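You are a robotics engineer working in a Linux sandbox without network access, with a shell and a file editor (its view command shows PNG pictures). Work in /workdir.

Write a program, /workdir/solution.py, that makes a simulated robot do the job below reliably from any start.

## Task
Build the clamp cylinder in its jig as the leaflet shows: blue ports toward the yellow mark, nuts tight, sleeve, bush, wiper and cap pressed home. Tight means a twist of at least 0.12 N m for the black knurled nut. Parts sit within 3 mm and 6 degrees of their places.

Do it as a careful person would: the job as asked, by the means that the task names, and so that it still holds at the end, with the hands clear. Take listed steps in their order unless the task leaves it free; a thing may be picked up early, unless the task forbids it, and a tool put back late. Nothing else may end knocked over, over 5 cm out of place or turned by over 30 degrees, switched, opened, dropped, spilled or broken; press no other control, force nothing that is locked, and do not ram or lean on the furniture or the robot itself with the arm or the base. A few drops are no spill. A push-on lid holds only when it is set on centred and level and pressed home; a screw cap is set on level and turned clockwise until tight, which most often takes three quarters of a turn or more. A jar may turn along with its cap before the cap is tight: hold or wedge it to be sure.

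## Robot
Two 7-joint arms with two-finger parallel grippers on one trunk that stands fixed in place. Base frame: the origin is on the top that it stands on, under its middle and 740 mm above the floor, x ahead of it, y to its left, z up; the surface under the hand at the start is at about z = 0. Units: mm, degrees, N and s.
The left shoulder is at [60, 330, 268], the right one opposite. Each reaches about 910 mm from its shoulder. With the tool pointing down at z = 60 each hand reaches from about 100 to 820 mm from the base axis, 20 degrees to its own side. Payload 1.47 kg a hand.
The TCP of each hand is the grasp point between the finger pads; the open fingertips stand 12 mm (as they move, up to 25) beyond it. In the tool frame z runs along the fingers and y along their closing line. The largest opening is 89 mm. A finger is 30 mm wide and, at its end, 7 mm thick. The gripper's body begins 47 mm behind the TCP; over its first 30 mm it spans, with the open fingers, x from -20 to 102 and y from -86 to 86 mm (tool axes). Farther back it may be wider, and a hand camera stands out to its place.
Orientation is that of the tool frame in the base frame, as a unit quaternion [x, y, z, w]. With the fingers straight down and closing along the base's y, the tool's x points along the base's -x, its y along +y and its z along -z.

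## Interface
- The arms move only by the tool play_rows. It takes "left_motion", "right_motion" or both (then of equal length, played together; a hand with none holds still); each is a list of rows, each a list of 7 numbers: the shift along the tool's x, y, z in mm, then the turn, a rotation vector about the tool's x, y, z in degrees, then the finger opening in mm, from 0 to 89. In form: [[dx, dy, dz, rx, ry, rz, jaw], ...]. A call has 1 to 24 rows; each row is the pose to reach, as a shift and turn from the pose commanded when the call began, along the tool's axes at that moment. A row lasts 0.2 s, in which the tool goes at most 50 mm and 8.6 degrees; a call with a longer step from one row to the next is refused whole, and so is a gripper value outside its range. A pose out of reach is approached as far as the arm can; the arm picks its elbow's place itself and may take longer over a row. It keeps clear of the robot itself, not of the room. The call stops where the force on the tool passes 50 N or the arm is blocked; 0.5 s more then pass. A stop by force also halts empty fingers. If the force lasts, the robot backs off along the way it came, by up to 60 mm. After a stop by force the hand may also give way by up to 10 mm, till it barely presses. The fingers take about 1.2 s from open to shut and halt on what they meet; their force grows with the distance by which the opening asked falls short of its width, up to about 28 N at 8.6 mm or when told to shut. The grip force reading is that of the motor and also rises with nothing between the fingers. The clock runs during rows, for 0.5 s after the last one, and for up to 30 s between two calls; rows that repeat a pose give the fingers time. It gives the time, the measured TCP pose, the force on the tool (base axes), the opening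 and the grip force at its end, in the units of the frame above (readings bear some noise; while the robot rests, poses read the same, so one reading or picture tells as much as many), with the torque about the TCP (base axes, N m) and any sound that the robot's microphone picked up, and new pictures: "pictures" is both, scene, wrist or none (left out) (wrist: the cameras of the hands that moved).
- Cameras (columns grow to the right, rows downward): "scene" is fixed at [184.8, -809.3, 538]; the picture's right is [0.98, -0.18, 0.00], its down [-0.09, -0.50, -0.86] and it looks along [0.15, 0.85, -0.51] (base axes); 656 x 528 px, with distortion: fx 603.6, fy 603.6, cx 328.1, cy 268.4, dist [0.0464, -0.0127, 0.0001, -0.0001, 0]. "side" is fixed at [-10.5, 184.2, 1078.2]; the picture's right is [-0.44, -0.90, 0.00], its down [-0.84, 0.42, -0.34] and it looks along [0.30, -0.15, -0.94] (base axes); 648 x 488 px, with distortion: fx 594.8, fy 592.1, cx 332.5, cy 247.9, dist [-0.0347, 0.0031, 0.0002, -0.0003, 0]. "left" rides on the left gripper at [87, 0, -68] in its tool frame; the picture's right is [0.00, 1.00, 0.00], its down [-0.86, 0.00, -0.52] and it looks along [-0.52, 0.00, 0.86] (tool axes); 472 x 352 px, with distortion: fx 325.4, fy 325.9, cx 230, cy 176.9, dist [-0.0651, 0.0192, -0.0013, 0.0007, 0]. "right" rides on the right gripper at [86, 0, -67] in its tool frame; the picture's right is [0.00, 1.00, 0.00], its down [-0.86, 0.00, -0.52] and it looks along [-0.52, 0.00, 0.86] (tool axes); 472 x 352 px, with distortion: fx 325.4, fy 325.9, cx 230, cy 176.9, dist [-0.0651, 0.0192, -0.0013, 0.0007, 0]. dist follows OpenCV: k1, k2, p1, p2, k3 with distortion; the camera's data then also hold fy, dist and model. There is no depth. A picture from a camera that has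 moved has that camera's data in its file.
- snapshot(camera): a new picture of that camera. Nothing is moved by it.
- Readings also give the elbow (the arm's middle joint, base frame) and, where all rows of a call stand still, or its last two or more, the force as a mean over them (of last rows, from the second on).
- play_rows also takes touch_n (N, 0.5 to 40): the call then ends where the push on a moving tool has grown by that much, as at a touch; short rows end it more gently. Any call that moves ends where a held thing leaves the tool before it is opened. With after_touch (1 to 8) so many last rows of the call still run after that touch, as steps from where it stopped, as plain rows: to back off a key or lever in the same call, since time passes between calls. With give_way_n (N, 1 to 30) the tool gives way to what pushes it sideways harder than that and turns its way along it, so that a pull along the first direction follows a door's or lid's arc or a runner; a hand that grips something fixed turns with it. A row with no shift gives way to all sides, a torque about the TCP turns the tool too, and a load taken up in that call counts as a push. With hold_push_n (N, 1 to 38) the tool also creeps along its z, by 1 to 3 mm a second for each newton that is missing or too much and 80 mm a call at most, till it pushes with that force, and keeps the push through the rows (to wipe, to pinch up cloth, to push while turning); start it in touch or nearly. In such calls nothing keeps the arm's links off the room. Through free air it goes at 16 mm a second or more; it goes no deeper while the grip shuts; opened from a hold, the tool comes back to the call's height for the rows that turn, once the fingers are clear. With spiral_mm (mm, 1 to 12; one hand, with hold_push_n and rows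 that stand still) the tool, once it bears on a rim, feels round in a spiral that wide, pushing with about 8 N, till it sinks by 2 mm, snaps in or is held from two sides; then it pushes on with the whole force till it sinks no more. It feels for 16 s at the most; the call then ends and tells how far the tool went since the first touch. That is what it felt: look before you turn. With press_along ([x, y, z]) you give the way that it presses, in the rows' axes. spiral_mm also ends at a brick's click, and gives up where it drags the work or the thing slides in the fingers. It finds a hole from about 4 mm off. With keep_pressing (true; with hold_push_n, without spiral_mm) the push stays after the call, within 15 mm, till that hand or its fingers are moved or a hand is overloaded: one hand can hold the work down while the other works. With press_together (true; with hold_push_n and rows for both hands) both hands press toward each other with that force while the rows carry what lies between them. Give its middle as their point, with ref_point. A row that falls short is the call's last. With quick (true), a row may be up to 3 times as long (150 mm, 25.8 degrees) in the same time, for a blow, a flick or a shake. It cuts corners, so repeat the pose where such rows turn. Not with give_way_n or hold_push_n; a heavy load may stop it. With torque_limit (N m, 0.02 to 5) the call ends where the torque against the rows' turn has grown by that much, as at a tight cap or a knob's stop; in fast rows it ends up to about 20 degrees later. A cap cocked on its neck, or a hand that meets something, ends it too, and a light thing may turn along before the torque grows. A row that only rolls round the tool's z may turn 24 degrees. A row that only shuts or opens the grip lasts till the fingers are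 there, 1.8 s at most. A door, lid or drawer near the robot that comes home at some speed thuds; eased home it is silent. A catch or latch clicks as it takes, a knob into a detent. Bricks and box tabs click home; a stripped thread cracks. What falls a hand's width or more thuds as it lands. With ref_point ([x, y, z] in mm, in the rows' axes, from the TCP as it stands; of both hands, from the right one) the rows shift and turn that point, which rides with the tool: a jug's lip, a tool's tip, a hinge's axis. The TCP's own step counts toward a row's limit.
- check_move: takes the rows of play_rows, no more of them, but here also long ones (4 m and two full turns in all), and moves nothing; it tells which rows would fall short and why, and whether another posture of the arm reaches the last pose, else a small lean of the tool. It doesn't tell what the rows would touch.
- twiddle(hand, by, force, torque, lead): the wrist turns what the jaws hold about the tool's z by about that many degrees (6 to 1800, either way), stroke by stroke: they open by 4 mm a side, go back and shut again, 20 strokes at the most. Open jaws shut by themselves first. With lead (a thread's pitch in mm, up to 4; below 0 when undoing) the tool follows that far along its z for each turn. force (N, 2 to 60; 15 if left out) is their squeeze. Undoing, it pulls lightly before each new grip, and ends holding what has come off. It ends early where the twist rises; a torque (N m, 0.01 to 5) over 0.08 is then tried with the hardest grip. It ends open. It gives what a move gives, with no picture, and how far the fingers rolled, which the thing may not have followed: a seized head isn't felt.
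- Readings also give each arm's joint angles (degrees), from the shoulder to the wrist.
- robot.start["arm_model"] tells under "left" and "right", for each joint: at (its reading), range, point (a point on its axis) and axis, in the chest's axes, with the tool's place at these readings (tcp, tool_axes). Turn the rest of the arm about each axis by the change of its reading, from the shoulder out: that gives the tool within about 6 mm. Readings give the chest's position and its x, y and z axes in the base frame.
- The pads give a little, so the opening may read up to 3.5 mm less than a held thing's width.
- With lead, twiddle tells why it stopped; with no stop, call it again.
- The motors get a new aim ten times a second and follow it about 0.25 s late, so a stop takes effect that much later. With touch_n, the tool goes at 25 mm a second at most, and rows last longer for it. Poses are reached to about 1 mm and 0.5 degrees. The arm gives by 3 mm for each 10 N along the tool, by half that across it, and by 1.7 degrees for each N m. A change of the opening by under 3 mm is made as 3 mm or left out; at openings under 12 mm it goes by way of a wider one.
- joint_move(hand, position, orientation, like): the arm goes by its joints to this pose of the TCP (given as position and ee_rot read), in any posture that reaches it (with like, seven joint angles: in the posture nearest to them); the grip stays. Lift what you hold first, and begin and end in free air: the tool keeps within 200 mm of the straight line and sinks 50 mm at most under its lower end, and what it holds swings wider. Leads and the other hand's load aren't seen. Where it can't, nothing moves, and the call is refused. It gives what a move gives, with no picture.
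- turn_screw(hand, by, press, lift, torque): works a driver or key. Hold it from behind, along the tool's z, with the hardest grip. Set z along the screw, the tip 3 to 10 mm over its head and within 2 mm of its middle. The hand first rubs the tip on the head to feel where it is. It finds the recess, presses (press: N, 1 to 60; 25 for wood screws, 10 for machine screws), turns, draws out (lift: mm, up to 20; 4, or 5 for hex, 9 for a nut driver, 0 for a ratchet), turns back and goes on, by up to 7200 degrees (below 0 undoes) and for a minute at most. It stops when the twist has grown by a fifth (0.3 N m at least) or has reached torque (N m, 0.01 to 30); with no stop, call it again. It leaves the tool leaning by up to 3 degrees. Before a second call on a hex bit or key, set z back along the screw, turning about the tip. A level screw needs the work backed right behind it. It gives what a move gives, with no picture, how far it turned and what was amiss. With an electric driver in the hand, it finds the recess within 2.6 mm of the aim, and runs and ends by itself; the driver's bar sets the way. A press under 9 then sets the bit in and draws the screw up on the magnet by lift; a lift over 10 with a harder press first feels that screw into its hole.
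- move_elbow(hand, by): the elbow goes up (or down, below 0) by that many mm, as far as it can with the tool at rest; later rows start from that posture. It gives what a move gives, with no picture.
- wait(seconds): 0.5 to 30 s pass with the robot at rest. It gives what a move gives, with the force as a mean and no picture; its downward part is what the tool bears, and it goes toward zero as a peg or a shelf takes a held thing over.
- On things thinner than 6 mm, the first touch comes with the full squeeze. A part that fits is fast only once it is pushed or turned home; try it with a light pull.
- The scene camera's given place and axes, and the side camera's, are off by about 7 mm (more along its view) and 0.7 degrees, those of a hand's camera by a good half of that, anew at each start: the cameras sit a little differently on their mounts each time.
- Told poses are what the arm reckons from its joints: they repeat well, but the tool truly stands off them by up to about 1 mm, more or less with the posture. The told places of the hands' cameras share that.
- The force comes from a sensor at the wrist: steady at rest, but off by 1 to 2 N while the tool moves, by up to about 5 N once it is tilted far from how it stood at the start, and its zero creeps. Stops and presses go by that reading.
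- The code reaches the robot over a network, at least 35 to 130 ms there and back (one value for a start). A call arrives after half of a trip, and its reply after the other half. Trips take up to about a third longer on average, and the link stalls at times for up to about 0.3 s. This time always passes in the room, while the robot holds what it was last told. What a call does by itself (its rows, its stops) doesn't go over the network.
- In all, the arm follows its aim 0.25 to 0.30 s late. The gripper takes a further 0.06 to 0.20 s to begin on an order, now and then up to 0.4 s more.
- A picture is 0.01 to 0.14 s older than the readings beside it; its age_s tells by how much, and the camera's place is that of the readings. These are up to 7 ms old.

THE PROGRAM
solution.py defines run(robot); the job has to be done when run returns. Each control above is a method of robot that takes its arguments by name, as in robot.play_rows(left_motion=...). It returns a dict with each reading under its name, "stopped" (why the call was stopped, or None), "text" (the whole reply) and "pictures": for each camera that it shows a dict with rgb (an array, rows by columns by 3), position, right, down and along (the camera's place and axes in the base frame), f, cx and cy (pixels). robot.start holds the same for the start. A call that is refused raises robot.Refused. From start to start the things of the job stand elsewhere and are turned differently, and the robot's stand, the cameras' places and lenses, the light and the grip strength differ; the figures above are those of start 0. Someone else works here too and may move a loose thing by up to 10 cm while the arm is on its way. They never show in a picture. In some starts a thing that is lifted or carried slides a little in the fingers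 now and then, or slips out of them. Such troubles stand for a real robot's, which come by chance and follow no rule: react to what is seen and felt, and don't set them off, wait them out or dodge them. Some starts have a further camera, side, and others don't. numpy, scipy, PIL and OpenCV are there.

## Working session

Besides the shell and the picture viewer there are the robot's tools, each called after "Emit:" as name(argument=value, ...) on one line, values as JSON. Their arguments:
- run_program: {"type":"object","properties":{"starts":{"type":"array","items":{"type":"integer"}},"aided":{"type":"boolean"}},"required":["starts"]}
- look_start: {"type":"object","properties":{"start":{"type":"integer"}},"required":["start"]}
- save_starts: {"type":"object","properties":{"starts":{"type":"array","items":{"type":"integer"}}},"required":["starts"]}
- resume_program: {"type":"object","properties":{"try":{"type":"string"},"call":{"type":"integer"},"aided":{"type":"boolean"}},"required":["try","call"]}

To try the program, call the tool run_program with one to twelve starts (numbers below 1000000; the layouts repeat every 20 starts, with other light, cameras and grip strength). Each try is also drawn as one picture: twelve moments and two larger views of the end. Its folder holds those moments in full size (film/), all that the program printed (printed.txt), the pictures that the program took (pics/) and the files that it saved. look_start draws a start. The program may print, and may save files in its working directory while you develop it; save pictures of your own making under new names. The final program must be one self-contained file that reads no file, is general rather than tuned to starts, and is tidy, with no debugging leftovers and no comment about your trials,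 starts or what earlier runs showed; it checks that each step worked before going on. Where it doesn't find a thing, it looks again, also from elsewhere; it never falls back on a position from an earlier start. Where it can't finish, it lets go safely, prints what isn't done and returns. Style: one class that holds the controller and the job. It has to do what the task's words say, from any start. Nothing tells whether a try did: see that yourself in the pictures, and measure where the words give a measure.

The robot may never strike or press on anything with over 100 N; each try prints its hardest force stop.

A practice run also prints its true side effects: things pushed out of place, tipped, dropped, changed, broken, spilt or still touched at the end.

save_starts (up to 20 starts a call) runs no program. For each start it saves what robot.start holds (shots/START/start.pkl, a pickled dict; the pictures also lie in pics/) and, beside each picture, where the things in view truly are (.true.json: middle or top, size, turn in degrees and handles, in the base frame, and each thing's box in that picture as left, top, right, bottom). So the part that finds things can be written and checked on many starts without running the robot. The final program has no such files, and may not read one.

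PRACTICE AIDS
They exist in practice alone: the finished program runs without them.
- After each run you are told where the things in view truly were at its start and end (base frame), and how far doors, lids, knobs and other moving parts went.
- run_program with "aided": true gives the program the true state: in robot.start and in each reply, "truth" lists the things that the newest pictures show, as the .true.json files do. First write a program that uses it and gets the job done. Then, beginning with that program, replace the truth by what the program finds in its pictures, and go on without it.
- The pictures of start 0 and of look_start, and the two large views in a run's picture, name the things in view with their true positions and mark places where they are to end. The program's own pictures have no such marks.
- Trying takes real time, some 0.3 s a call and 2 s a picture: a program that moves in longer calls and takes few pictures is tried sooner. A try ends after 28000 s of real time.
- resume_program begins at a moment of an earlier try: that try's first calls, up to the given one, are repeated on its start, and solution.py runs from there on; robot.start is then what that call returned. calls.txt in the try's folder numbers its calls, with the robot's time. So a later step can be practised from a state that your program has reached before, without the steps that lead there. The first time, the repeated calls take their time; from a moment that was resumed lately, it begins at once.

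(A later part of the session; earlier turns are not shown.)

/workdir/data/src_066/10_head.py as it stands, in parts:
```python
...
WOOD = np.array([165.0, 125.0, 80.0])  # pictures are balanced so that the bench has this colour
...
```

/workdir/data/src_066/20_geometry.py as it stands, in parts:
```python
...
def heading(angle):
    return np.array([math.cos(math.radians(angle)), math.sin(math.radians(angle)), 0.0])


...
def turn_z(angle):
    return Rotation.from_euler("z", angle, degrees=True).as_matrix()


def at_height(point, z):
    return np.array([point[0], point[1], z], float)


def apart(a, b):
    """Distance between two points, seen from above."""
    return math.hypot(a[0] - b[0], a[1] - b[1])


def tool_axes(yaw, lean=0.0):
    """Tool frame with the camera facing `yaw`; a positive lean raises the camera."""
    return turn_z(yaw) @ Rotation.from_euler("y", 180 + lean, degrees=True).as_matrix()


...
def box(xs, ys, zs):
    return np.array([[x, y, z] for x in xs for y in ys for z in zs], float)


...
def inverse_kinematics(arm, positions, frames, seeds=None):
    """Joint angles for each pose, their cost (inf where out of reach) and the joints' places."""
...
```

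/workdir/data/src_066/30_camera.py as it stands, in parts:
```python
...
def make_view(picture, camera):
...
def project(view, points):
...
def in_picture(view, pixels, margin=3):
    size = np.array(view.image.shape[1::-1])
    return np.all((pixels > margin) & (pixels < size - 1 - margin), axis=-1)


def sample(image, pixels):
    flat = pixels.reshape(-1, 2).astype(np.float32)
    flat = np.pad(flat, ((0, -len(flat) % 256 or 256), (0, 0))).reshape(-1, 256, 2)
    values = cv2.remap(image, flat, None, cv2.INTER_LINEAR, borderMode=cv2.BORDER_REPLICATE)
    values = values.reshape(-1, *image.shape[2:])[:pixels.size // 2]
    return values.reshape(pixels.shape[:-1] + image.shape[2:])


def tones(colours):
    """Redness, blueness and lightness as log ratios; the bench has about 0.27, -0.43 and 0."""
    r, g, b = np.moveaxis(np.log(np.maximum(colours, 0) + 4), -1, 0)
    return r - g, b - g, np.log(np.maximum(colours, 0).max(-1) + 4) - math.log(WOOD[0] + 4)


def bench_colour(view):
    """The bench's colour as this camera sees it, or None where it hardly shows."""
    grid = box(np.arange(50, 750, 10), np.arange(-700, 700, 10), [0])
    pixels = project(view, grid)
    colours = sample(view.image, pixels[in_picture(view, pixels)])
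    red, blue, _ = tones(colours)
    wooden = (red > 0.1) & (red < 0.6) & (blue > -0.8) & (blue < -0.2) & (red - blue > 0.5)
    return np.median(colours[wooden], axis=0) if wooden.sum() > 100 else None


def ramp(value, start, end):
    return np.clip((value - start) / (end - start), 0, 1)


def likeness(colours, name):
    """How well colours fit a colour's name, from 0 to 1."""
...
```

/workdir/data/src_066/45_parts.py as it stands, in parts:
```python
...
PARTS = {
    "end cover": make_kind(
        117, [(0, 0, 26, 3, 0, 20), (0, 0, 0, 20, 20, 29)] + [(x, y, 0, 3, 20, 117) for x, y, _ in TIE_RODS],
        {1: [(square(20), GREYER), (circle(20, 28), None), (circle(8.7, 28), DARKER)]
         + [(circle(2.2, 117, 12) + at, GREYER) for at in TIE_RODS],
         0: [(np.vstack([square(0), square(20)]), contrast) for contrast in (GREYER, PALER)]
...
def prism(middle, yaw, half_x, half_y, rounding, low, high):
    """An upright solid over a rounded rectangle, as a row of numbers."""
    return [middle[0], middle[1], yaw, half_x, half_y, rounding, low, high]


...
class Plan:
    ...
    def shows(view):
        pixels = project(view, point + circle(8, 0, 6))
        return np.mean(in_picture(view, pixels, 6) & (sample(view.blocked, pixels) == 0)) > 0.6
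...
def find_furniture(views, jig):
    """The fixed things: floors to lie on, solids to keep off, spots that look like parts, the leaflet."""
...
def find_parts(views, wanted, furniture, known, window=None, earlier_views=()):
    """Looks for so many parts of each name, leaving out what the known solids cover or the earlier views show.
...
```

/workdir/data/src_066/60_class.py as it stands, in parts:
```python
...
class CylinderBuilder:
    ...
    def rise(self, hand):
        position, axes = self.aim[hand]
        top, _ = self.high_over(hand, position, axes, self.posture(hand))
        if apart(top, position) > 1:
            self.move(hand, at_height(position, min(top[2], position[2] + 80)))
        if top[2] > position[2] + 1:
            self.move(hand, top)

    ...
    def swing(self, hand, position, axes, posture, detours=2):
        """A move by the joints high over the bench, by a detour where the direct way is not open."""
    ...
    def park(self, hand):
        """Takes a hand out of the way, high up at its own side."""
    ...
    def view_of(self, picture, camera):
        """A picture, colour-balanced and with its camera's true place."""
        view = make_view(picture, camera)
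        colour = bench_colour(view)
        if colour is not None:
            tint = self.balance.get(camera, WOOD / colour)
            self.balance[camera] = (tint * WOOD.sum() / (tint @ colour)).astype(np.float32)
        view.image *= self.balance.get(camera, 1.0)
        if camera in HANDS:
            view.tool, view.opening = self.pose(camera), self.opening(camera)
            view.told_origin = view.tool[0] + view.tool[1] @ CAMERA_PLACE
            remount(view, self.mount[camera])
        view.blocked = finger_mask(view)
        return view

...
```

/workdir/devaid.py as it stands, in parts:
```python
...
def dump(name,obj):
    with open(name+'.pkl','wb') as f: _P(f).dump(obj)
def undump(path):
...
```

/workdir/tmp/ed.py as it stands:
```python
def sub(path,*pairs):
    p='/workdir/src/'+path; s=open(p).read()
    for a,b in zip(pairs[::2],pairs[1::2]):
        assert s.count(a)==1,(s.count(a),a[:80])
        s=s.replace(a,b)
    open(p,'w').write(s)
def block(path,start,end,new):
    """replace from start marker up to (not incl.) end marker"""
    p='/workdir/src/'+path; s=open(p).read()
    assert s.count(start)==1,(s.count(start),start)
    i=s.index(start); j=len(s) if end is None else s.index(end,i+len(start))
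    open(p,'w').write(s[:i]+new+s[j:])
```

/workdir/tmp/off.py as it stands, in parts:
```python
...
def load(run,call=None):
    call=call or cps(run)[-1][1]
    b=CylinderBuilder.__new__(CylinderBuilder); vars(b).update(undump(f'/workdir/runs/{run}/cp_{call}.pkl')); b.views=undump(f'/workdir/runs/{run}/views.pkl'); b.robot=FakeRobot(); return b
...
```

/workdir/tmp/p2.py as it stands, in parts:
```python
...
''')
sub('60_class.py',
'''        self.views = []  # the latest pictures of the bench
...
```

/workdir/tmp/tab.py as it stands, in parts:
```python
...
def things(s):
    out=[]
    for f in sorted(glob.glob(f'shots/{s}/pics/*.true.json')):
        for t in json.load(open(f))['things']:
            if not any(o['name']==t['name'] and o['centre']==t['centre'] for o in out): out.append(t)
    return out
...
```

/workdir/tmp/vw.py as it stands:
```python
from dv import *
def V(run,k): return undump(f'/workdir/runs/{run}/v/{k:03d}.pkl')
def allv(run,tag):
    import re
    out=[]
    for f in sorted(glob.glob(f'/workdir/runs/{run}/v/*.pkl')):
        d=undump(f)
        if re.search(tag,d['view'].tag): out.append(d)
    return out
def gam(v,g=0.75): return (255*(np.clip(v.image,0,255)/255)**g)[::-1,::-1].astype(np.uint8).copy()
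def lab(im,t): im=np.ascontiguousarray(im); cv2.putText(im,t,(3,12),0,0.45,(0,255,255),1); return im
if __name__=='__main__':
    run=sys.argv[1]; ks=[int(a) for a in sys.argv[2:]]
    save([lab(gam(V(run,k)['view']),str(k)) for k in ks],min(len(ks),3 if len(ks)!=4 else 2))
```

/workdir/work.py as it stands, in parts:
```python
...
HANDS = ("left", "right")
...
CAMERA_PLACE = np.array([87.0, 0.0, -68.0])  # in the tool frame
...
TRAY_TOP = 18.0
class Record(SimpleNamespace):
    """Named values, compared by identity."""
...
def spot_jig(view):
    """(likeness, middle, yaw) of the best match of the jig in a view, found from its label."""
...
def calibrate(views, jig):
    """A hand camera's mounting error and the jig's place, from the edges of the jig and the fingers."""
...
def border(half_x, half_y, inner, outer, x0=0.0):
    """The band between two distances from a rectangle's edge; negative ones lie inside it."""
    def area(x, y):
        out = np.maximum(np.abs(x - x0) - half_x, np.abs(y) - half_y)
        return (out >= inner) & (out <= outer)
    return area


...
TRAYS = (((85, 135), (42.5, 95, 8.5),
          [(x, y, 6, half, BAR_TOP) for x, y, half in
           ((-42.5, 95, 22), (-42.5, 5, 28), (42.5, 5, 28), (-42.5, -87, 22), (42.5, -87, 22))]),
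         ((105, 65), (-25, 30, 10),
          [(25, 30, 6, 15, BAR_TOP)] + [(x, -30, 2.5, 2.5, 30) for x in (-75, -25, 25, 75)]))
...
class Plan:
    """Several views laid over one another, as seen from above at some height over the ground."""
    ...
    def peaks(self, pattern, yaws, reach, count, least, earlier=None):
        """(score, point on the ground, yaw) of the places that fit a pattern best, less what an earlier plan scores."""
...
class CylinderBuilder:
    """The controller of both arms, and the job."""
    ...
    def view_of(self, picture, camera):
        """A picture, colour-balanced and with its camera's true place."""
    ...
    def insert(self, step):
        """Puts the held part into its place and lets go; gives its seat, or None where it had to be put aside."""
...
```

View /workdir/tmp/s216.png

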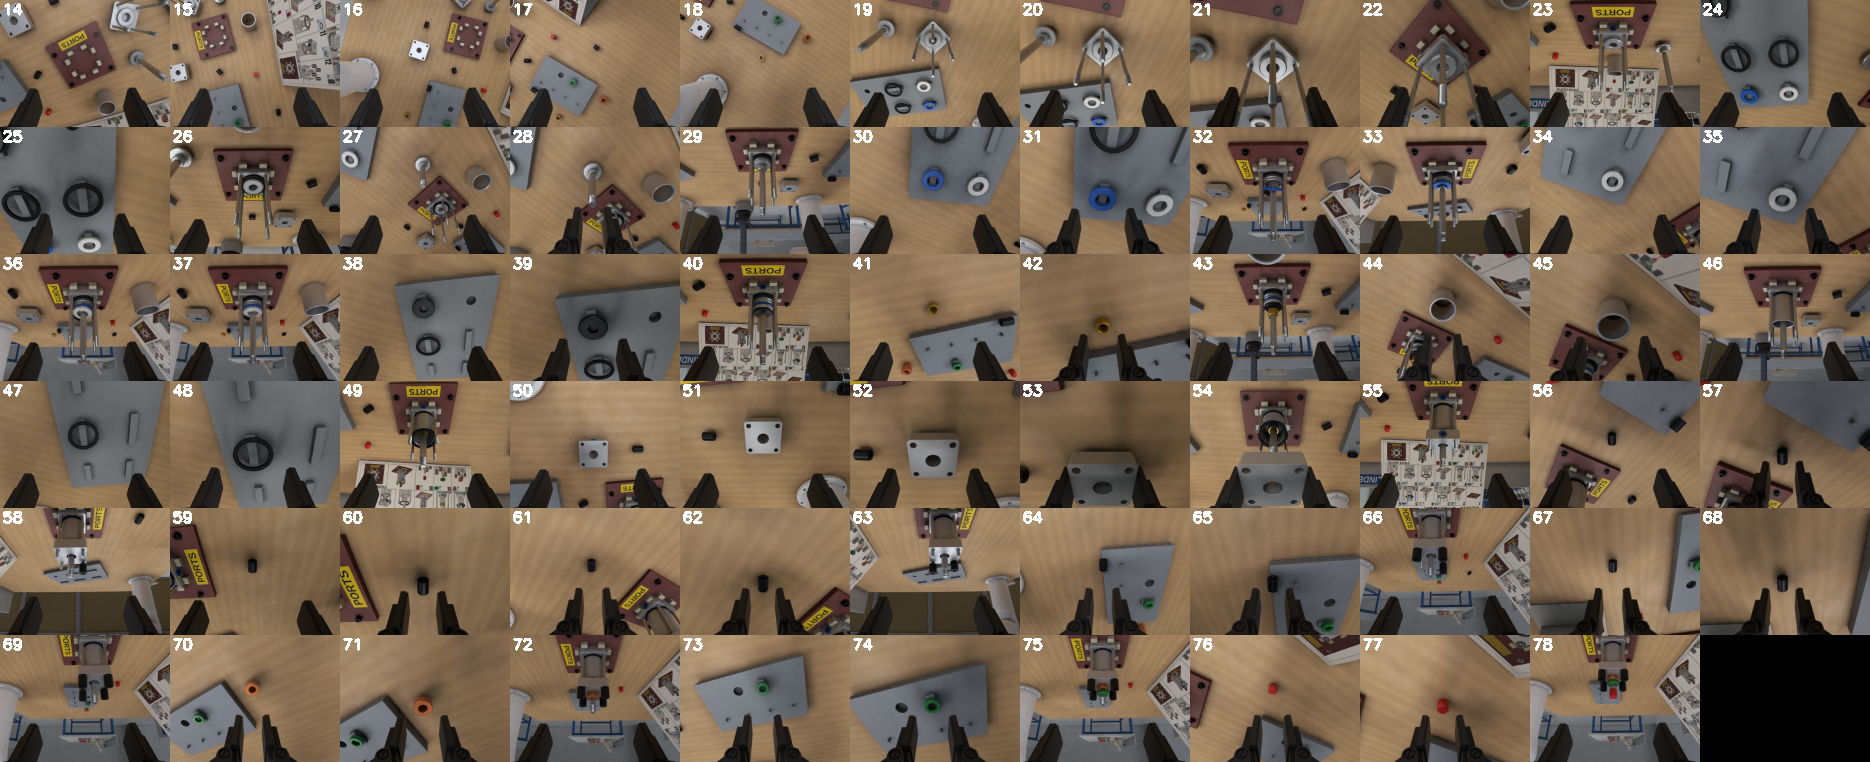

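View /workdir/tmp/s207b.png

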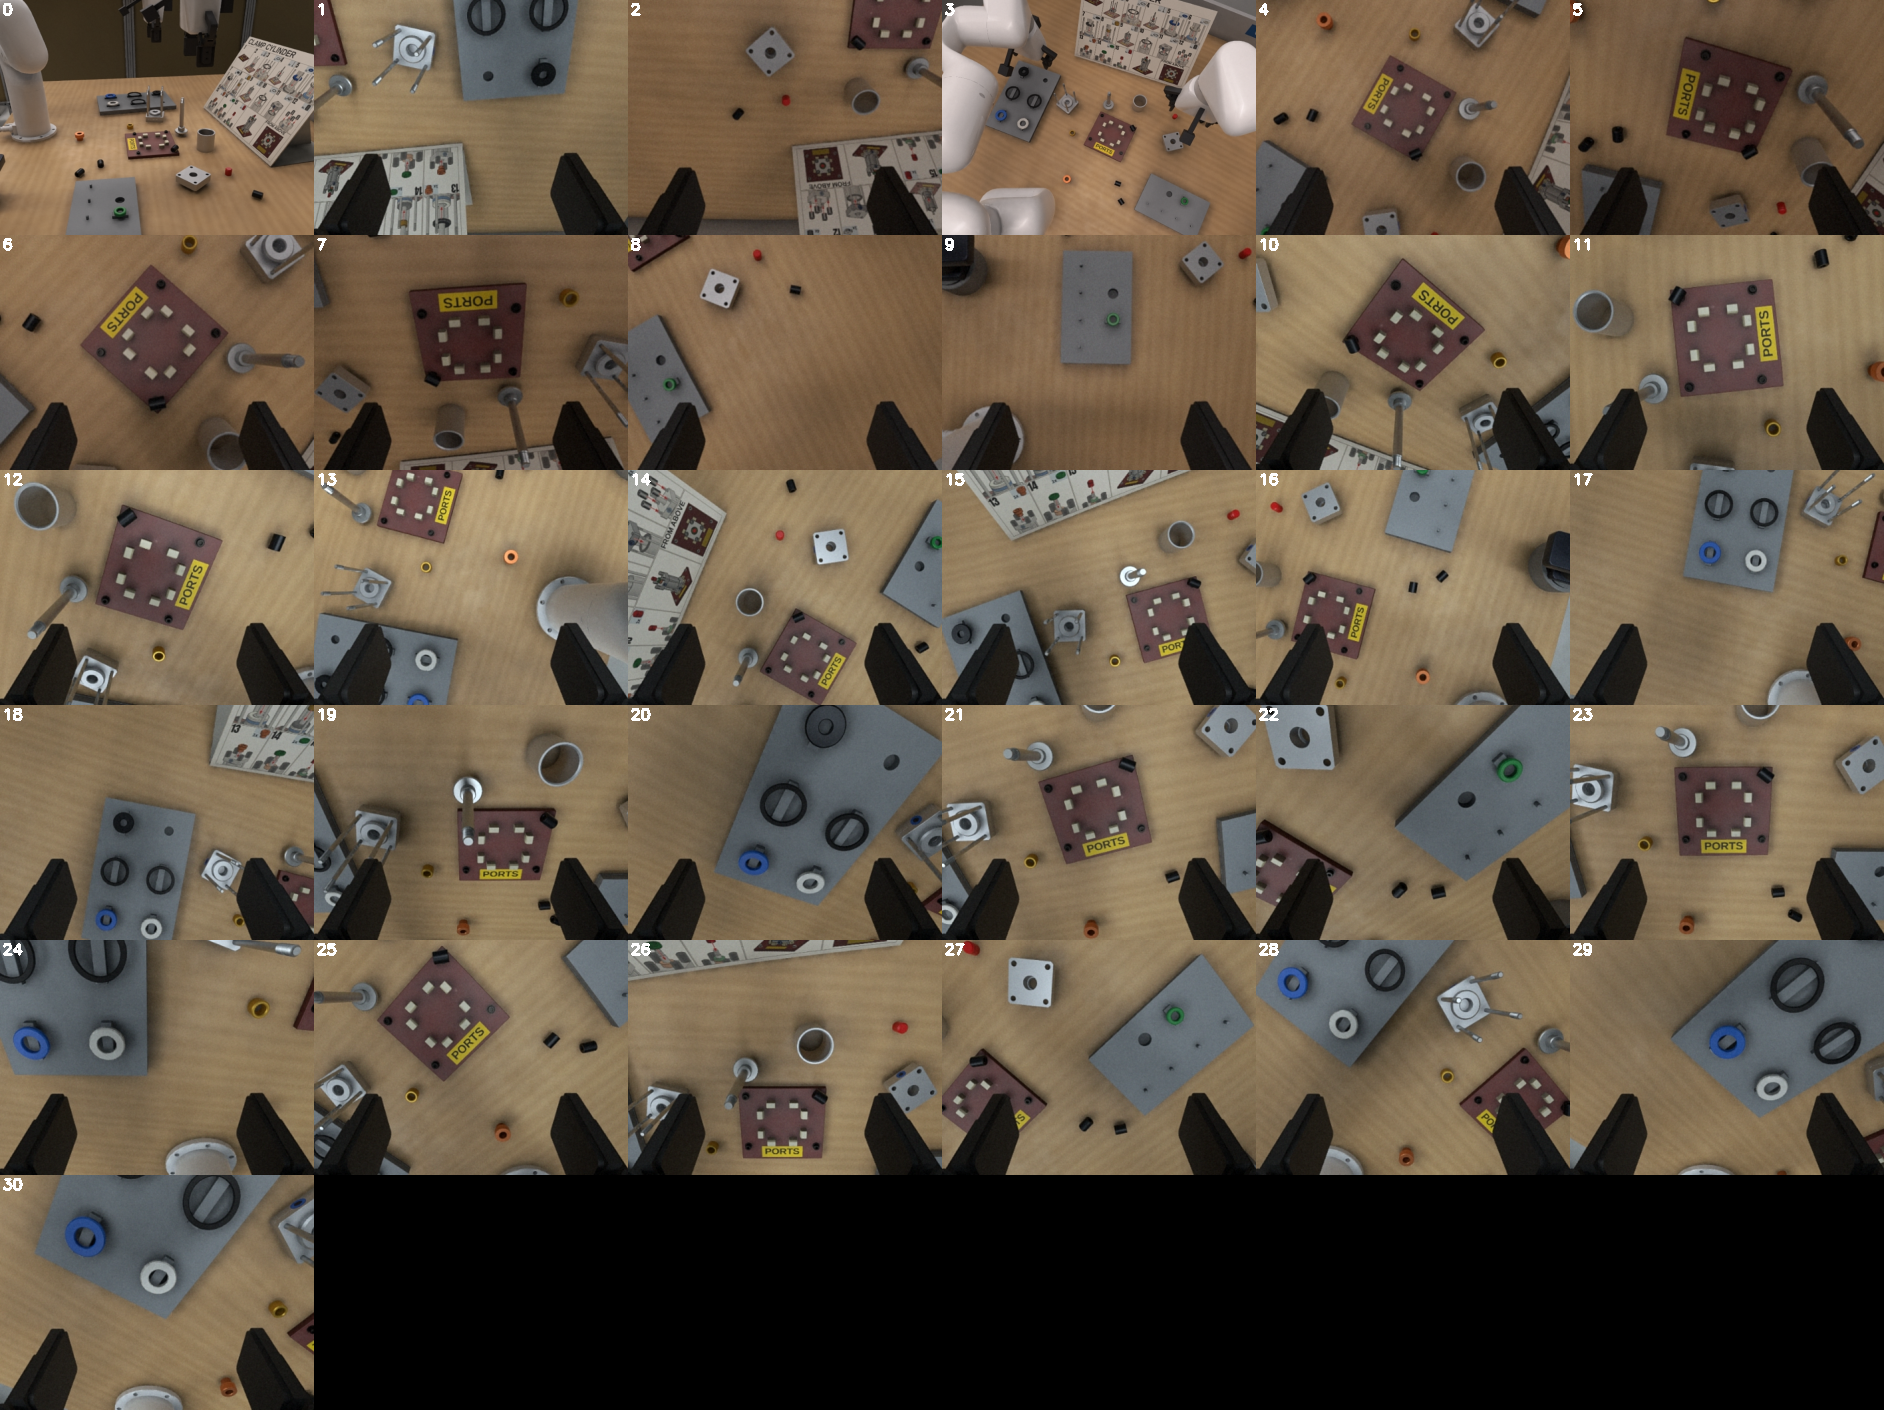

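```bash
cd /workdir && cat tmp/off.py; ls runs/*/views.pkl | wc -l; cat > tmp/t81.py <<'E'
import sys,glob,os,json
sys.path.insert(0,'/workdir'); sys.path.insert(0,'/workdir/tmp')
exec(open('/workdir/work.py').read()); exec(open('/workdir/devaid.py').read())
def from_pics(run,n=15):
    """rebuild survey views of an unaided run"""
    ps=sorted(glob.glob(f'/workdir/runs/{run}/pics/*.png'),key=lambda f:(int(os.path.basename(f).split('_')[0]),f))
    b=CylinderBuilder.__new__(CylinderBuilder); b.balance={}; b.mount={h:np.zeros(6) for h in HANDS}; b.state={}
    C=np.array([[0,1,0],[-0.857,0,-0.515],[-0.515,0,0.857]]); views=[]; start=[]
    for p in ps:
        k=int(os.path.basename(p).split('_')[0]); cam=os.path.basename(p)[:-4].split('_')[1]
        c=json.load(open(p[:-4]+'.json')); c['rgb']=cv2.imread(p)[...,::-1]
        if cam in HANDS:
            A=np.array([c['right'],c['down'],c['along']]); R=Rotation.from_matrix(A.T@C).as_matrix()
            b.state[cam+'_position']=np.array(c['position'])-R@CAMERA_PLACE; b.state[cam+'_ee_rot']=Rotation.from_matrix(R).as_quat(); b.state[cam+'_grip_width']=88.7
        v=b.view_of(c,cam); (views if k else start).append(v)
        if len(views)==n: break
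    s,m,y=spot_jig(views[0]); jig=Record(middle=m,yaw=y)
    found=[calibrate([v for v in views if v.camera==h],jig) for h in HANDS]
    return views,Record(middle=(found[0][1]+found[1][1])/2,yaw=(found[0][2]+found[1][2])/2)
def tray_scores(views):
    plan=Plan(views,(-100,-900),(1000,900),7.0); out=[]
    for (hx,hy),_,_ in TRAYS:
        pattern=[("grey",TRAY_TOP,border(hx,hy,-22,-2),1),("grey",TRAY_TOP,border(hx,hy,4,22),-1)]
        out.append([(round(float(s),2),p[:2].round().tolist(),y) for s,p,y in plan.peaks(pattern,range(0,180,5),math.hypot(hx,hy)+30,2,0.2)])
    return out
if __name__=='__main__':
    for r in sorted(glob.glob('/workdir/runs/066_*')):
        r=r.split('/')[-1]; views,jig=from_pics(r); dump(f'/workdir/data/u{r[-3:]}',(views,jig))
        print(r[-3:],jig.middle,*tray_scores(views),flush=True)
E
python3 tmp/t81.py
```

```text
from vw import *
import re
class FakeRobot:
    class Refused(Exception): pass
    start={}
def cps(run): return [(m.group(1),int(m.group(2))) for m in re.finditer(r'^CP (.*) call (\d+)',open(f'/workdir/runs/{run}/log.txt').read(),re.M)]
def load(run,call=None):
    call=call or cps(run)[-1][1]
    b=CylinderBuilder.__new__(CylinderBuilder); vars(b).update(undump(f'/workdir/runs/{run}/cp_{call}.pkl')); b.views=undump(f'/workdir/runs/{run}/views.pkl'); b.robot=FakeRobot(); return b
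def topmap(b,c,half=120,sc=3,z=10):
    vs=best_views(b.views,at_height(c,z),2)
    ims=[]
    for v in vs:
        im=rect(v,at_height(c,z),(0,-1,0),(1,0,0),half,sc,0)
        A,B=np.meshgrid(np.arange(-half,half,1/sc),np.arange(half,-half,-1/sc)); P=np.array([c[0]+B,c[1]-A]).transpose(1,2,0)
        for s in b.obstacles()[1:]:
            if distances(np.array(c),[s])[0]<1.5*half:
                m=(distances(P,[s])[...,0]<0).astype(np.uint8); cs,_=cv2.findContours(m,cv2.RETR_LIST,cv2.CHAIN_APPROX_NONE); cv2.drawContours(im,cs,-1,(0,255,0),1)
        ims.append(im)
    return ims
121
200 [350.7  49.9   0. ] [(0.96, [362.0, 416.0], 80.0), (0.5, [670.0, 24.0], 5.0)] [(0.99, [292.0, -214.0], 90.0), (0.69, [12.0, -333.0], 10.0)]
202 [400.9 -99.6   0. ] [(0.93, [411.0, 199.0], 85.0), (0.51, [747.0, -277.0], 150.0)] [(0.95, [341.0, -361.0], 90.0), (0.54, [383.0, 227.0], 175.0)]
203 [250. 150.   0.] [(0.94, [257.0, 507.0], 75.0), (0.52, [572.0, 80.0], 30.0)] [(0.98, [187.0, -109.0], 90.0), (0.7, [-2.0, -417.0], 0.0)]
205 [400.   99.9   0. ] [(0.94, [285.0, 430.0], 75.0), (0.42, [33.0, -263.0], 15.0)] [(0.97, [397.0, -172.0], 65.0), (0.6, [733.0, -67.0], 135.0)]
207 [400.6 199.7   0. ] [(0.48, [376.0, 535.0], 95.0), (0.42, [733.0, 136.0], 30.0)] [(0.82, [264.0, -81.0], 90.0), (0.57, [691.0, 360.0], 95.0)]
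209 [350.6 150.1   0. ] [(0.91, [404.0, 493.0], 75.0), (0.49, [670.0, 38.0], 10.0)] [(0.96, [194.0, -11.0], 70.0), (0.56, [5.0, 325.0], 5.0)]
212 [ 400.7 -199.9    0. ] [(0.92, [257.0, 136.0], 115.0), (0.44, [712.0, -368.0], 40.0)] [(0.94, [341.0, -459.0], 90.0), (0.59, [747.0, -144.0], 140.0)]
213 [400.8 100.3   0. ] [(0.94, [313.0, 311.0], 75.0), (0.41, [362.0, -137.0], 0.0)] [(0.98, [341.0, -165.0], 90.0), (0.55, [292.0, 339.0], 165.0)]
214 [300.3 150.4   0. ] [(0.95, [306.0, 500.0], 115.0), (0.44, [-23.0, -312.0], 55.0)] [(0.97, [236.0, -102.0], 90.0), (0.59, [33.0, -354.0], 40.0)]
216 [ 399.6 -100.2    0. ] [(0.93, [404.0, 234.0], 110.0), (0.48, [740.0, -242.0], 165.0)] [(0.96, [369.0, -389.0], 90.0), (0.53, [446.0, 227.0], 20.0)]
218 [550.2  50.4   0. ] [(0.94, [236.0, -46.0], 160.0), (0.52, [558.0, 346.0], 90.0)] [(0.95, [810.0, -11.0], 170.0), (0.55, [201.0, -67.0], 70.0)]
219 [400.5 199.5   0. ] [(0.97, [278.0, 542.0], 100.0), (0.4, [719.0, 136.0], 30.0)] [(0.95, [306.0, -39.0], 95.0), (0.63, [698.0, 353.0], 95.0)]
```

```bash
cd /workdir && cat > tmp/t82.py <<'E'
from t81 import *
np.set_printoptions(precision=2,suppress=True,linewidth=200)
views,jig=undump('/workdir/data/u207.pkl')
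def tray_tones(views,mid,yaw,hx,hy):
    P=box(np.linspace(-hx+6,hx-6,15),np.linspace(-hy+6,hy-6,25),[TRAY_TOP])@turn_z(yaw).T+[*mid[:2],0]
    out=[]
    for v in views:
        px=project(v,P); ok=in_picture(v,px)&(sample(v.blocked,px)==0)
        if ok.sum()>60:
            c=sample(v.image,px[ok]); r,b,l=tones(np.median(c,0)); w=bench_colour(v); wr,wb,wl=tones(w) if w is not None else (0,0,0)
            out.append((v.camera,ok.sum(),np.array([r,b,b-r,l,likeness(c,'grey').mean(),wr,wb,wl])))
    return out
if __name__=='__main__':
    for o in tray_tones(views,(376,535),95,85,135): print(*o)
    print()
    for o in tray_tones(views,(264,-81),90,105,65): print(*o)
    rows=[]
    for f in sorted(glob.glob('/workdir/runs/0[56]*/views.pkl')):
        run=f.split('/')[-2]
        cp=sorted(glob.glob(f'/workdir/runs/{run}/cp_*.pkl'),key=lambda s:int(s.split('_')[-1][:-4]))
        if not cp: continue
        F=undump(cp[0])['furniture']; V=undump(f)
        T=[o for fl in F.floors[2:] for o in tray_tones(V,fl[:2],fl[2],fl[3],fl[4])]
        if not T: print(run,'none'); continue
        A=np.array([o[2] for o in T]); rows.append((run,len(F.floors)-2,len(F.leaflets),A.min(0),A.max(0)))
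    for r in sorted(rows,key=lambda r:-r[4][2])[:10]: print(r[0],r[1],r[2],'min',r[3][:5],'max',r[4][:5])
    print('overall',np.min([r[3] for r in rows],0),np.max([r[4] for r in rows],0),len(rows),[r[0] for r in rows if r[1]!=2 or r[2]!=1])
E
cd tmp && time python3 t82.py
```

```text
left 159 [-0.08  0.06  0.14 -0.32  0.88  0.    0.    0.  ]
left 128 [-0.08  0.05  0.13 -0.45  0.76  0.    0.    0.  ]
left 303 [-0.08  0.06  0.14 -0.39  0.82  0.    0.    0.  ]
left 348 [-0.09  0.06  0.15 -0.51  0.75  0.    0.    0.  ]

right 71 [ 0.02 -0.07 -0.08 -0.33  1.    0.25 -0.4  -0.02]
right 238 [ 0.01 -0.07 -0.08 -0.31  0.94  0.25 -0.4  -0.01]
right 375 [ 0.01 -0.07 -0.09 -0.24  0.97  0.26 -0.4  -0.01]
left 187 [-0.09  0.05  0.14 -0.29  0.85  0.    0.    0.  ]
left 243 [-0.08  0.05  0.13 -0.19  0.92  0.    0.    0.  ]
058_start73 1 1 min [-0.06 -0.09 -0.13 -0.4   0.84] max [ 0.04  0.08  0.14 -0.2   0.95]
065_start133 2 1 min [ 0.   -0.08 -0.11 -0.36  0.84] max [ 0.03 -0.04 -0.05 -0.07  1.  ]
062_start84 2 1 min [ 0.01 -0.09 -0.12 -0.4   0.85] max [ 0.03 -0.05 -0.06 -0.18  0.99]
065_start123 2 1 min [-0.   -0.08 -0.09 -0.39  0.91] max [ 0.02 -0.06 -0.07 -0.05  1.  ]
059_start63 2 1 min [ 0.01 -0.08 -0.09 -0.51  0.82] max [ 0.02 -0.05 -0.07 -0.19  1.  ]
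064_start107 2 1 min [ 0.02 -0.06 -0.08 -0.37  0.85] max [ 0.02 -0.05 -0.07 -0.29  1.  ]
063_start30 2 1 min [ 0.02 -0.08 -0.1  -0.32  0.8 ] max [ 0.03 -0.06 -0.08 -0.23  1.  ]
063_start37 2 1 min [ 0.02 -0.09 -0.12 -0.41  0.88] max [ 0.03 -0.06 -0.08 -0.25  1.  ]
062_start86 2 1 min [ 0.02 -0.08 -0.13 -0.46  0.83] max [ 0.05 -0.06 -0.08 -0.11  0.98]
063_start35 2 1 min [ 0.01 -0.09 -0.11 -0.48  0.89] max [ 0.03 -0.06 -0.08 -0.18  0.99]
overall [-0.06 -0.1  -0.15 -0.6   0.8   0.   -0.45 -0.1 ] [0.08 0.08 0.14 0.01 1.   0.28 0.   0.28] 81 ['058_start73']
real	0m13.489s
user	0m12.888s
sys	0m0.272s
```

```bash
cd /workdir && cat > tmp/t83.py <<'E'
from t81 import *
np.set_printoptions(precision=2,suppress=True,linewidth=200)
def pics():
    seen=set()
    for d in sorted(glob.glob('/workdir/runs/*/pics'))[::-1]+glob.glob('/workdir/shots/*/pics'):
        s=d.split('/')[-2].split('start')[-1]
        if s in seen or not s.isdigit(): continue
        ps=sorted(glob.glob(d+'/*.png'),key=lambda f:(int(os.path.basename(f).split('_')[0]) if os.path.basename(f)[0].isdigit() else 0,f))[:20]
        if len(ps)<3: continue
        seen.add(s)
        for p in ps:
            if not os.path.exists(p[:-4]+'.json'): continue
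            c=json.load(open(p[:-4]+'.json')); c['rgb']=cv2.imread(p)[...,::-1]; cam=os.path.basename(p)[:-4].split('_')[-1]
            yield s,cam,os.path.basename(p),make_view(c,cam)
def raw(view):
    grid=box(np.arange(50,750,10),np.arange(-700,700,10),[0]); px=project(view,grid)
    return sample(view.image,px[in_picture(view,px)])
if __name__=='__main__':
    D=[(s,cam,n,raw(v)) for s,cam,n,v in pics()]
    pickle.dump(D,open('/workdir/data/rawcols.pkl','wb'))
    R={}
    for s,cam,n,c in D:
        r,b,l=tones(c); w=(r>-0.05)&(r<0.6)&(b>-0.9)&(b<-0.1)&(r-b>0.35)
        if w.sum()>100: R.setdefault((s,cam),[]).append(tones(np.median(c[w],0)))
    A={k:np.median(v,0) for k,v in R.items()}; X=np.array(list(A.values())); print(len(A))
    for name,x in(('red',X[:,0]),('blue',X[:,1]),('r-b',X[:,0]-X[:,1]),('light',X[:,2])): print(name,np.percentile(x,[0,1,5,25,50,75,95,99,100]),x.std())
    for k in sorted(A,key=lambda k:A[k][0]-A[k][1])[:10]: print(k,A[k])
    for k in sorted(A,key=lambda k:A[k][0])[-4:]: print(k,A[k])
E
cd tmp && time python3 t83.py
```

```text
511
red [0.14 0.16 0.18 0.22 0.24 0.26 0.3  0.32 0.4 ] 0.034804907
blue [-0.43 -0.42 -0.4  -0.37 -0.35 -0.32 -0.28 -0.25 -0.2 ] 0.034975342
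r-b [0.37 0.43 0.48 0.55 0.59 0.62 0.68 0.73 0.81] 0.062727354
light [-0.39 -0.32 -0.24 -0.15 -0.08 -0.01  0.12  0.17  0.27] 0.10905671
('133', 'scene') [ 0.17 -0.2   0.01]
('126', 'scene') [ 0.15 -0.25  0.1 ]
('123', 'side') [ 0.14 -0.27 -0.1 ]
('63', 'scene') [ 0.17 -0.25 -0.1 ]
('86', 'scene') [ 0.17 -0.26  0.18]
('200', 'scene') [ 0.18 -0.25  0.14]
('123', 'scene') [ 0.14 -0.29 -0.05]
('207', 'left') [ 0.15 -0.28 -0.15]
('50008', 'scene') [ 0.18 -0.25 -0.07]
('44', 'scene') [ 0.18 -0.26  0.27]
('6', 'left') [ 0.33 -0.42 -0.16]
('122', 'right') [ 0.33 -0.4  -0.16]
('209', 'left') [ 0.34 -0.39 -0.16]
('80', 'right') [ 0.4  -0.41 -0.01]
real	0m31.535s
user	0m26.606s
sys	0m0.947s
```

```bash
cd /workdir/tmp && python3 - <<'E'
from ed import sub,block
block('30_camera.py','def bench_colour(view):','def ramp(','''def bench_colour(view, tint):
    """The bench's colour as this camera sees it, or None where it hardly shows.

    While the tint that balances the camera is None, the bench may look much paler than it is.
    """
    grid = box(np.arange(50, 750, 10), np.arange(-700, 700, 10), [0])
    pixels = project(view, grid)
    colours = sample(view.image, pixels[in_picture(view, pixels)])
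    red, blue, _ = tones(colours if tint is None else colours * tint)
    is_warm = red - blue > (0.28 if tint is None else 0.5)
    wooden = is_warm & (red > 0.03) & (red < 0.6) & (blue > -0.8) & (blue < -0.1)
    return np.median(colours[wooden], axis=0) if wooden.sum() > 100 else None


''')
sub('60_class.py',"colour = bench_colour(view)\n","colour = bench_colour(view, self.balance.get(camera))\n")
E
cd /workdir && python3 build.py && cat > tmp/t84.py <<'E'
from t81 import *
np.set_printoptions(precision=2,suppress=True,linewidth=200)
def old_colour(view,tint):
    grid = box(np.arange(50, 750, 10), np.arange(-700, 700, 10), [0]); pixels = project(view, grid)
    colours = sample(view.image, pixels[in_picture(view, pixels)]); red, blue, _ = tones(colours)
    wooden = (red > 0.1) & (red < 0.6) & (blue > -0.8) & (blue < -0.2) & (red - blue > 0.5)
    return np.median(colours[wooden], axis=0) if wooden.sum() > 100 else None
rows=[]; seen=set()
for d in sorted(glob.glob('/workdir/runs/0[456]*/pics'))[::-1]:
    run=d.split('/')[-2]; s=run.split('start')[-1]
    if s in seen: continue
    ps=sorted(glob.glob(d+'/*.png'),key=lambda f:(int(os.path.basename(f).split('_')[0]),f))[:19]
    if len(ps)<19: continue
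    cp=sorted(glob.glob(f'/workdir/runs/{run}/cp_*.pkl'),key=lambda s:int(s.split('_')[-1][:-4]))
    if cp: fl=undump(cp[0])['furniture'].floors[2:]
    elif run=='066_start207': fl=[[376,535,95,85,135],[264,-81,90,105,65]]
    else: continue
    seen.add(s)
    P=np.vstack([box(np.linspace(-f[3]+6,f[3]-6,15),np.linspace(-f[4]+6,f[4]-6,25),[TRAY_TOP])@turn_z(f[2]).T+[*f[:2],0] for f in fl])
    bal=[{},{}]; T={}
    for p in ps:
        c=json.load(open(p[:-4]+'.json')); c['rgb']=cv2.imread(p)[...,::-1]; cam=os.path.basename(p)[:-4].split('_')[-1]; v=make_view(c,cam)
        for k,f in enumerate((old_colour,bench_colour)):
            col=f(v,bal[k].get(cam))
            if col is not None:
                t=bal[k].get(cam,WOOD/col); bal[k][cam]=t*WOOD.sum()/(t@col)
        px=project(v,P); ok=in_picture(v,px)
        if ok.sum()>150 and cam in HANDS:
            m=np.median(sample(v.image,px[ok]),0); T.setdefault(cam,[]).append([tones(m*b.get(cam,1)) for b in bal])
    for cam,t in T.items(): rows.append((s,cam,np.median(t,0)))
    for cam in bal[1]:
        d_=np.log(bal[1][cam]/bal[0].get(cam,1))
        if np.abs(d_).max()>0.04: print(s,cam,'log gain change',d_)
X=np.array([r[2] for r in rows]); print(len(X))
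for k in (0,1): print('old new'.split()[k],'mean',X[:,k].mean(0),'sd',X[:,k].std(0).round(3).tolist(),'min',X[:,k].min(0),'max',X[:,k].max(0))
E
cd tmp && time python3 t84.py
```

```text
2338 lines
207 left log gain change [ 0.2   0.09 -0.05]
138 scene log gain change [-0.03 -0.04 -0.05]
137 scene log gain change [-0.02 -0.03 -0.06]
133 left log gain change [-0.09 -0.11 -0.14]
133 scene log gain change [-0.02 -0.13 -0.38]
133 side log gain change [-0.04 -0.05 -0.08]
129 scene log gain change [ 0.05  0.02 -0.  ]
126 right log gain change [-0.06 -0.06 -0.06]
126 scene log gain change [-0.11 -0.23 -0.42]
123 left log gain change [-0.3  -0.31 -0.33]
123 right log gain change [-0.06 -0.06 -0.07]
123 scene log gain change [ 0.05 -0.08 -0.23]
123 side log gain change [ 0.1  -0.03 -0.2 ]
114 right log gain change [-0.05 -0.05 -0.05]
107 scene log gain change [-0.03 -0.04 -0.06]
107 side log gain change [-0.03 -0.03 -0.04]
105 scene log gain change [-0.08 -0.09 -0.14]
39 scene log gain change [-0.05 -0.06 -0.08]
38 scene log gain change [0.05 0.05 0.04]
35 right log gain change [-0.04 -0.04 -0.05]
30 left log gain change [-0.05 -0.06 -0.07]
26 scene log gain change [-0.02 -0.03 -0.05]
21 scene log gain change [-0.02 -0.03 -0.05]
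94 scene log gain change [-0.04 -0.05 -0.07]
89 scene log gain change [-0.02 -0.03 -0.05]
86 right log gain change [-0.11 -0.12 -0.12]
86 scene log gain change [-0.19 -0.3  -0.49]
85 left log gain change [-0.06 -0.07 -0.08]
85 right log gain change [-0.06 -0.07 -0.09]
83 right log gain change [-0.04 -0.04 -0.05]
72 left log gain change [-0.05 -0.06 -0.07]
72 scene log gain change [-0.03 -0.04 -0.06]
68 side log gain change [-0.02 -0.03 -0.04]
67 scene log gain change [-0.03 -0.06 -0.09]
63 left log gain change [0.07 0.07 0.06]
63 scene log gain change [ 0.11  0.01 -0.18]
62 scene log gain change [-0.03 -0.04 -0.05]
78 scene log gain change [-0.09 -0.11 -0.14]
78 side log gain change [0.05 0.06 0.04]
73 right log gain change [0.25 0.17 0.01]
60 scene log gain change [-0.06 -0.07 -0.11]
55 scene log gain change [-0.41 -0.48 -0.52]
44 scene log gain change [-0.54 -0.66 -0.8 ]
43 scene log gain change [-0.08 -0.09 -0.13]
43 side log gain change [-0.02 -0.03 -0.04]
41 right log gain change [ 0.03  0.   -0.05]
5 scene log gain change [-0.04 -0.06 -0.09]
177
old mean [ 0.03 -0.07 -0.33] sd [0.014, 0.013, 0.046] min [-0.08 -0.11 -0.53] max [ 0.06  0.06 -0.12]
new mean [ 0.03 -0.08 -0.32] sd [0.01, 0.009, 0.041] min [ 0.01 -0.13 -0.52] max [ 0.06 -0.06 -0.22]
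real	0m36.414s
user	0m35.855s
sys	0m0.341s
```

```bash
cd /workdir/tmp && python3 - <<'E'
from ed import sub,block
block('60_class.py','    def park(self, hand):','    # ------------------------------------------------------------ looking','''    def park(self, hand):
        """Takes a hand out of the way, high up at its own side and off the scene camera."""
        self.rise(hand)
        arm, camera = self.arms[hand], self.robot.start["pictures"]["scene"]["position"]
        side = np.sign(arm.point[0, 1])
        places = {azimuth: at_height(arm.point[0], 330) + 320 * heading(side * azimuth) for azimuth in (50, 30, 70, 10)}
        for azimuth in sorted(places, key=lambda azimuth: apart(places[azimuth], camera) < 125):
            position, axes = places[azimuth], tool_axes(side * (azimuth + 60))
            if self.swing(hand, position, axes, inverse_kinematics(arm, position[None], axes[None])[0][0]):
                break
        self.parked.add(hand)

''')
E
cd /workdir && python3 build.py && python3 tmp/lint.py && cat > tmp/t85.py <<'E'
from t81 import *
np.set_printoptions(precision=0,suppress=True,linewidth=200)
for run in sys.argv[1:]:
    views,jig=from_pics(run); F=find_furniture(views,jig)
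    parts=find_parts(views,{n:k.count for n,k in PARTS.items()},F,[prism((60,330),0,0,0,68,0,60),prism((60,-330),0,0,0,68,0,60),prism((20,0),0,0,0,58,0,200)])
    print(run,'trays',len(F.floors)-2,[t[0][0] for t in tray_scores(views)],'leaflet',len(F.leaflets),'parts',len(parts),'low q',[(p.name,p.position,round(p.quality,2)) for p in parts if p.quality<0.95],flush=True)
    if run[-3:] in('207','t73'): print('   ',[(p.name,p.position) for p in parts])
E
cd tmp && (python3 t85.py 066_start207 065_start123 066_start200 066_start203 066_start209 066_start213 066_start216 > o1.txt & python3 t85.py 058_start73 065_start133 062_start86 062_start85 066_start214 066_start218 066_start219 > o2.txt; wait; cat o1.txt o2.txt)
```

```text
2338 lines
undefined set()
self.? set()
unused set() set()
long []
066_start207 trays 2 [0.93, 0.96] leaflet 1 parts 17 low q [('piston rod', array([494., 254.,  63.]), np.float64(0.91))]
    [('blue seal', array([291., 571.,  31.])), ('gasket', array([388., 494.,  29.])), ('white ring', array([298., 487.,  29.])), ('gasket', array([381., 578.,  29.])), ('piston plate', array([471., 585.,  30.])), ('wiper', array([ 295., -107.,   31.])), ('rod cover', array([462.,   1.,  16.])), ('barrel', array([538., 159.,  29.])), ('bush', array([196., 266.,  13.])), ('sleeve', array([345., 322.,   8.])), ('end cover', array([434., 388.,  60.])), ('cap', array([556.,  25.,  10.])), ('piston rod', array([494., 254.,  63.])), ('nut', array([585., -69.,   6.])), ('nut', array([256., 110.,   9.])), ('nut', array([209.,  74.,  10.])), ('nut', array([449., 143.,  20.]))]
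065_start123 trays 2 [0.93, 0.97] leaflet 1 parts 17 low q []
066_start200 trays 2 [0.96, 0.99] leaflet 1 parts 17 low q []
066_start203 trays 2 [0.94, 0.98] leaflet 1 parts 17 low q []
066_start209 trays 2 [0.91, 0.96] leaflet 1 parts 17 low q [('cap', array([ 523., -157.,    9.]), np.float64(0.94)), ('sleeve', array([288.,  41.,  11.]), np.float64(0.82))]
066_start213 trays 2 [0.95, 0.98] leaflet 1 parts 17 low q []
066_start216 trays 2 [0.93, 0.96] leaflet 1 parts 17 low q [('piston rod', array([452.,  28.,  63.]), np.float64(0.89))]
058_start73 trays 2 [0.95, 0.97] leaflet 1 parts 17 low q []
    [('blue seal', array([245., 376.,  31.])), ('white ring', array([220., 295.,  29.])), ('wiper', array([ 369., -190.,   31.])), ('gasket', array([331., 349.,  29.])), ('cap', array([252., -95.,  10.])), ('rod cover', array([553., -53.,  17.])), ('sleeve', array([ 428., -254.,    9.])), ('gasket', array([305., 272.,  26.])), ('end cover', array([537., 385.,  59.])), ('bush', array([509., 141.,  12.])), ('barrel', array([211., 102.,  28.])), ('piston rod', array([534., 221.,  65.])), ('piston plate', array([417., 323.,  30.])), ('nut', array([ 250., -177.,    9.])), ('nut', array([ 375., -309.,    8.])), ('nut', array([515.,  11.,   9.])), ('nut', array([420., -51.,  10.]))]
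065_start133 trays 2 [0.93, 0.98] leaflet 1 parts 17 low q []
062_start86 trays 2 [0.94, 0.91] leaflet 1 parts 17 low q [('nut', array([315., 230.,  18.]), np.float64(0.72))]
062_start85 trays 2 [0.95, 0.97] leaflet 1 parts 17 low q []
066_start214 trays 2 [0.95, 0.98] leaflet 1 parts 17 low q [('piston rod', array([437., 102.,  62.]), np.float64(0.94)), ('nut', array([317., 142.,  20.]), np.float64(0.92))]
066_start218 trays 2 [0.94, 0.95] leaflet 1 parts 17 low q [('barrel', array([638., 157.,  29.]), np.float64(0.84))]
066_start219 trays 2 [0.97, 0.95] leaflet 1 parts 17 low q [('end cover', array([498., 320.,  60.]), np.float64(0.93))]
```

```bash
cd /workdir && cat tmp/tab.py | head -30; cat > tmp/t86.py <<'E'
from t81 import *
from tab import things
np.set_printoptions(precision=0,suppress=True,linewidth=200)
seen={}
for d in sorted(glob.glob('/workdir/runs/0[56]*/pics')):
    if len(glob.glob(d+'/*.png'))>=19 and glob.glob(d+'/000_scene.png') and glob.glob(d+'/003_*.png')+glob.glob(d+'/00[2-9]_*.png'): seen[d.split('/')[-2].split('start')[-1]]=d.split('/')[-2]
runs=list(seen.values())[int(sys.argv[1])::2]; bad=0
for run in runs:
    try:
        views,jig=from_pics(run); F=find_furniture(views,jig)
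        parts=find_parts(views,{n:k.count for n,k in PARTS.items()},F,[prism((60,330),0,0,0,68,0,60),prism((60,-330),0,0,0,68,0,60),prism((20,0),0,0,0,58,0,200)])
    except Exception as e: print(run,'EXC',repr(e)); continue
    T=things(int(run.split('start')[-1])%20); T=list(T.values()) if isinstance(T,dict) else T
    miss=[(t['name'],np.round(t['centre']).tolist()) for t in T if t['name'] in TNAME and not any(p.name==TNAME[t['name']] and np.linalg.norm(p.position-t['centre'])<7 for p in parts)]
    if miss or len(parts)!=17 or len(F.floors)!=4 or len(F.leaflets)!=1:
        bad+=1; print(run,'trays',len(F.floors)-2,'leaf',len(F.leaflets),'parts',len(parts),miss,[(p.name,p.position,round(float(p.quality),2)) for p in parts if p.name in [TNAME[m[0]] for m in miss]],flush=True)
print(len(runs),'runs',bad,'odd')
E
cd tmp && export OMP_NUM_THREADS=1 OPENBLAS_NUM_THREADS=1 && time (timeout 560 python3 t86.py 0 > o1.txt 2>&1 & timeout 560 python3 t86.py 1 > o2.txt 2>&1; wait; cat o1.txt o2.txt)
```

```text
import json,glob,sys
import numpy as np
def things(s):
    out=[]
    for f in sorted(glob.glob(f'shots/{s}/pics/*.true.json')):
        for t in json.load(open(f))['things']:
            if not any(o['name']==t['name'] and o['centre']==t['centre'] for o in out): out.append(t)
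    return out
if __name__=='__main__':
    names={}
    for s in range(20):
        for t in things(s): names.setdefault(t['name'],[]).append((s,t))
    for n,l in names.items():
        print(n, l[0][1]['size'], set(tuple(t['size']) for s,t in l), set(k for s,t in l for k in t))
        print('   ', '; '.join(f"{s}:({t['centre'][0]:.0f},{t['centre'][1]:.0f},{t['centre'][2]:.0f}) y{t['yaw']:.0f} t{t['tilt']}" for s,t in l))
064_start110 trays 2 leaf 1 parts 16 [] []
real	9m20.026s
user	18m20.678s
sys	0m3.360s
```

```bash
cd /workdir && sed -i "s#glob.glob(f'shots/#glob.glob(f'/workdir/shots/#" tmp/tab.py && sed -i "s/^    miss=\[/    assert len(T)>=14,len(T)\n    miss=[/" tmp/t86.py && head -20 runs/064_start110/log.txt | cut -c1-160 && cd tmp && export OMP_NUM_THREADS=1 OPENBLAS_NUM_THREADS=1 && (python3 t86.py 0 > o1.txt 2>&1 & python3 t86.py 1 > o2.txt 2>&1; wait; cat o1.txt o2.txt)
```

```text
take_stock() t0
  survey() t0
  survey -> [view0,view1,view2,view3] cpu3.9
  add_parts([view0,view1,view2,view3]) t38
  search([399.7  -0.4   0. ], fn) t38
      look 15 left 
    add_parts([view15], [[ 139.7 -260.4],[659.7 259.6]], [], 0.90) t53
      look 16 left 
    add_parts([view15,view16], [[ 139.7 -260.4],[659.7 259.6]], [], 0.90) t56
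      look 17 left 
    add_parts([view15,view16,view17], [[  79.7 -260.5],[599.7 259.5]], [], 0.90) t58
      look 18 left 
    add_parts([view15,view16,view17,view18], [[ 269.7 -260.1],[789.7 259.9]], [], 0.90) t61
      look 19 left 
    add_parts([view16,view17,view18,view19], [[ 79.3 -60.5],[599.3 459.5]], [], 0.90) t64
      look 20 left 
    add_parts([view17,view18,view19,view20], [[  80.2 -460.5],[600.2  59.5]], [], 0.90) t67
      look_closer(cap@[ 226.7 -317.2    8.9] z[0.0, 0.0, 1.0]) t67
          look 21 right 
      look_closer -> view21 cpu0.2
Still running in the background as job /tmp/bash_jobs.1000/a0a6ddf2e5f5 (pid 17385).
```

```bash
cd /workdir/tmp && cat o1.txt o2.txt | cut -c1-400
```

```text
47 runs 0 odd
064_start110 trays 2 leaf 1 parts 16 [('red thread cap', [227.0, -317.0, 9.0])] []
47 runs 1 odd
```

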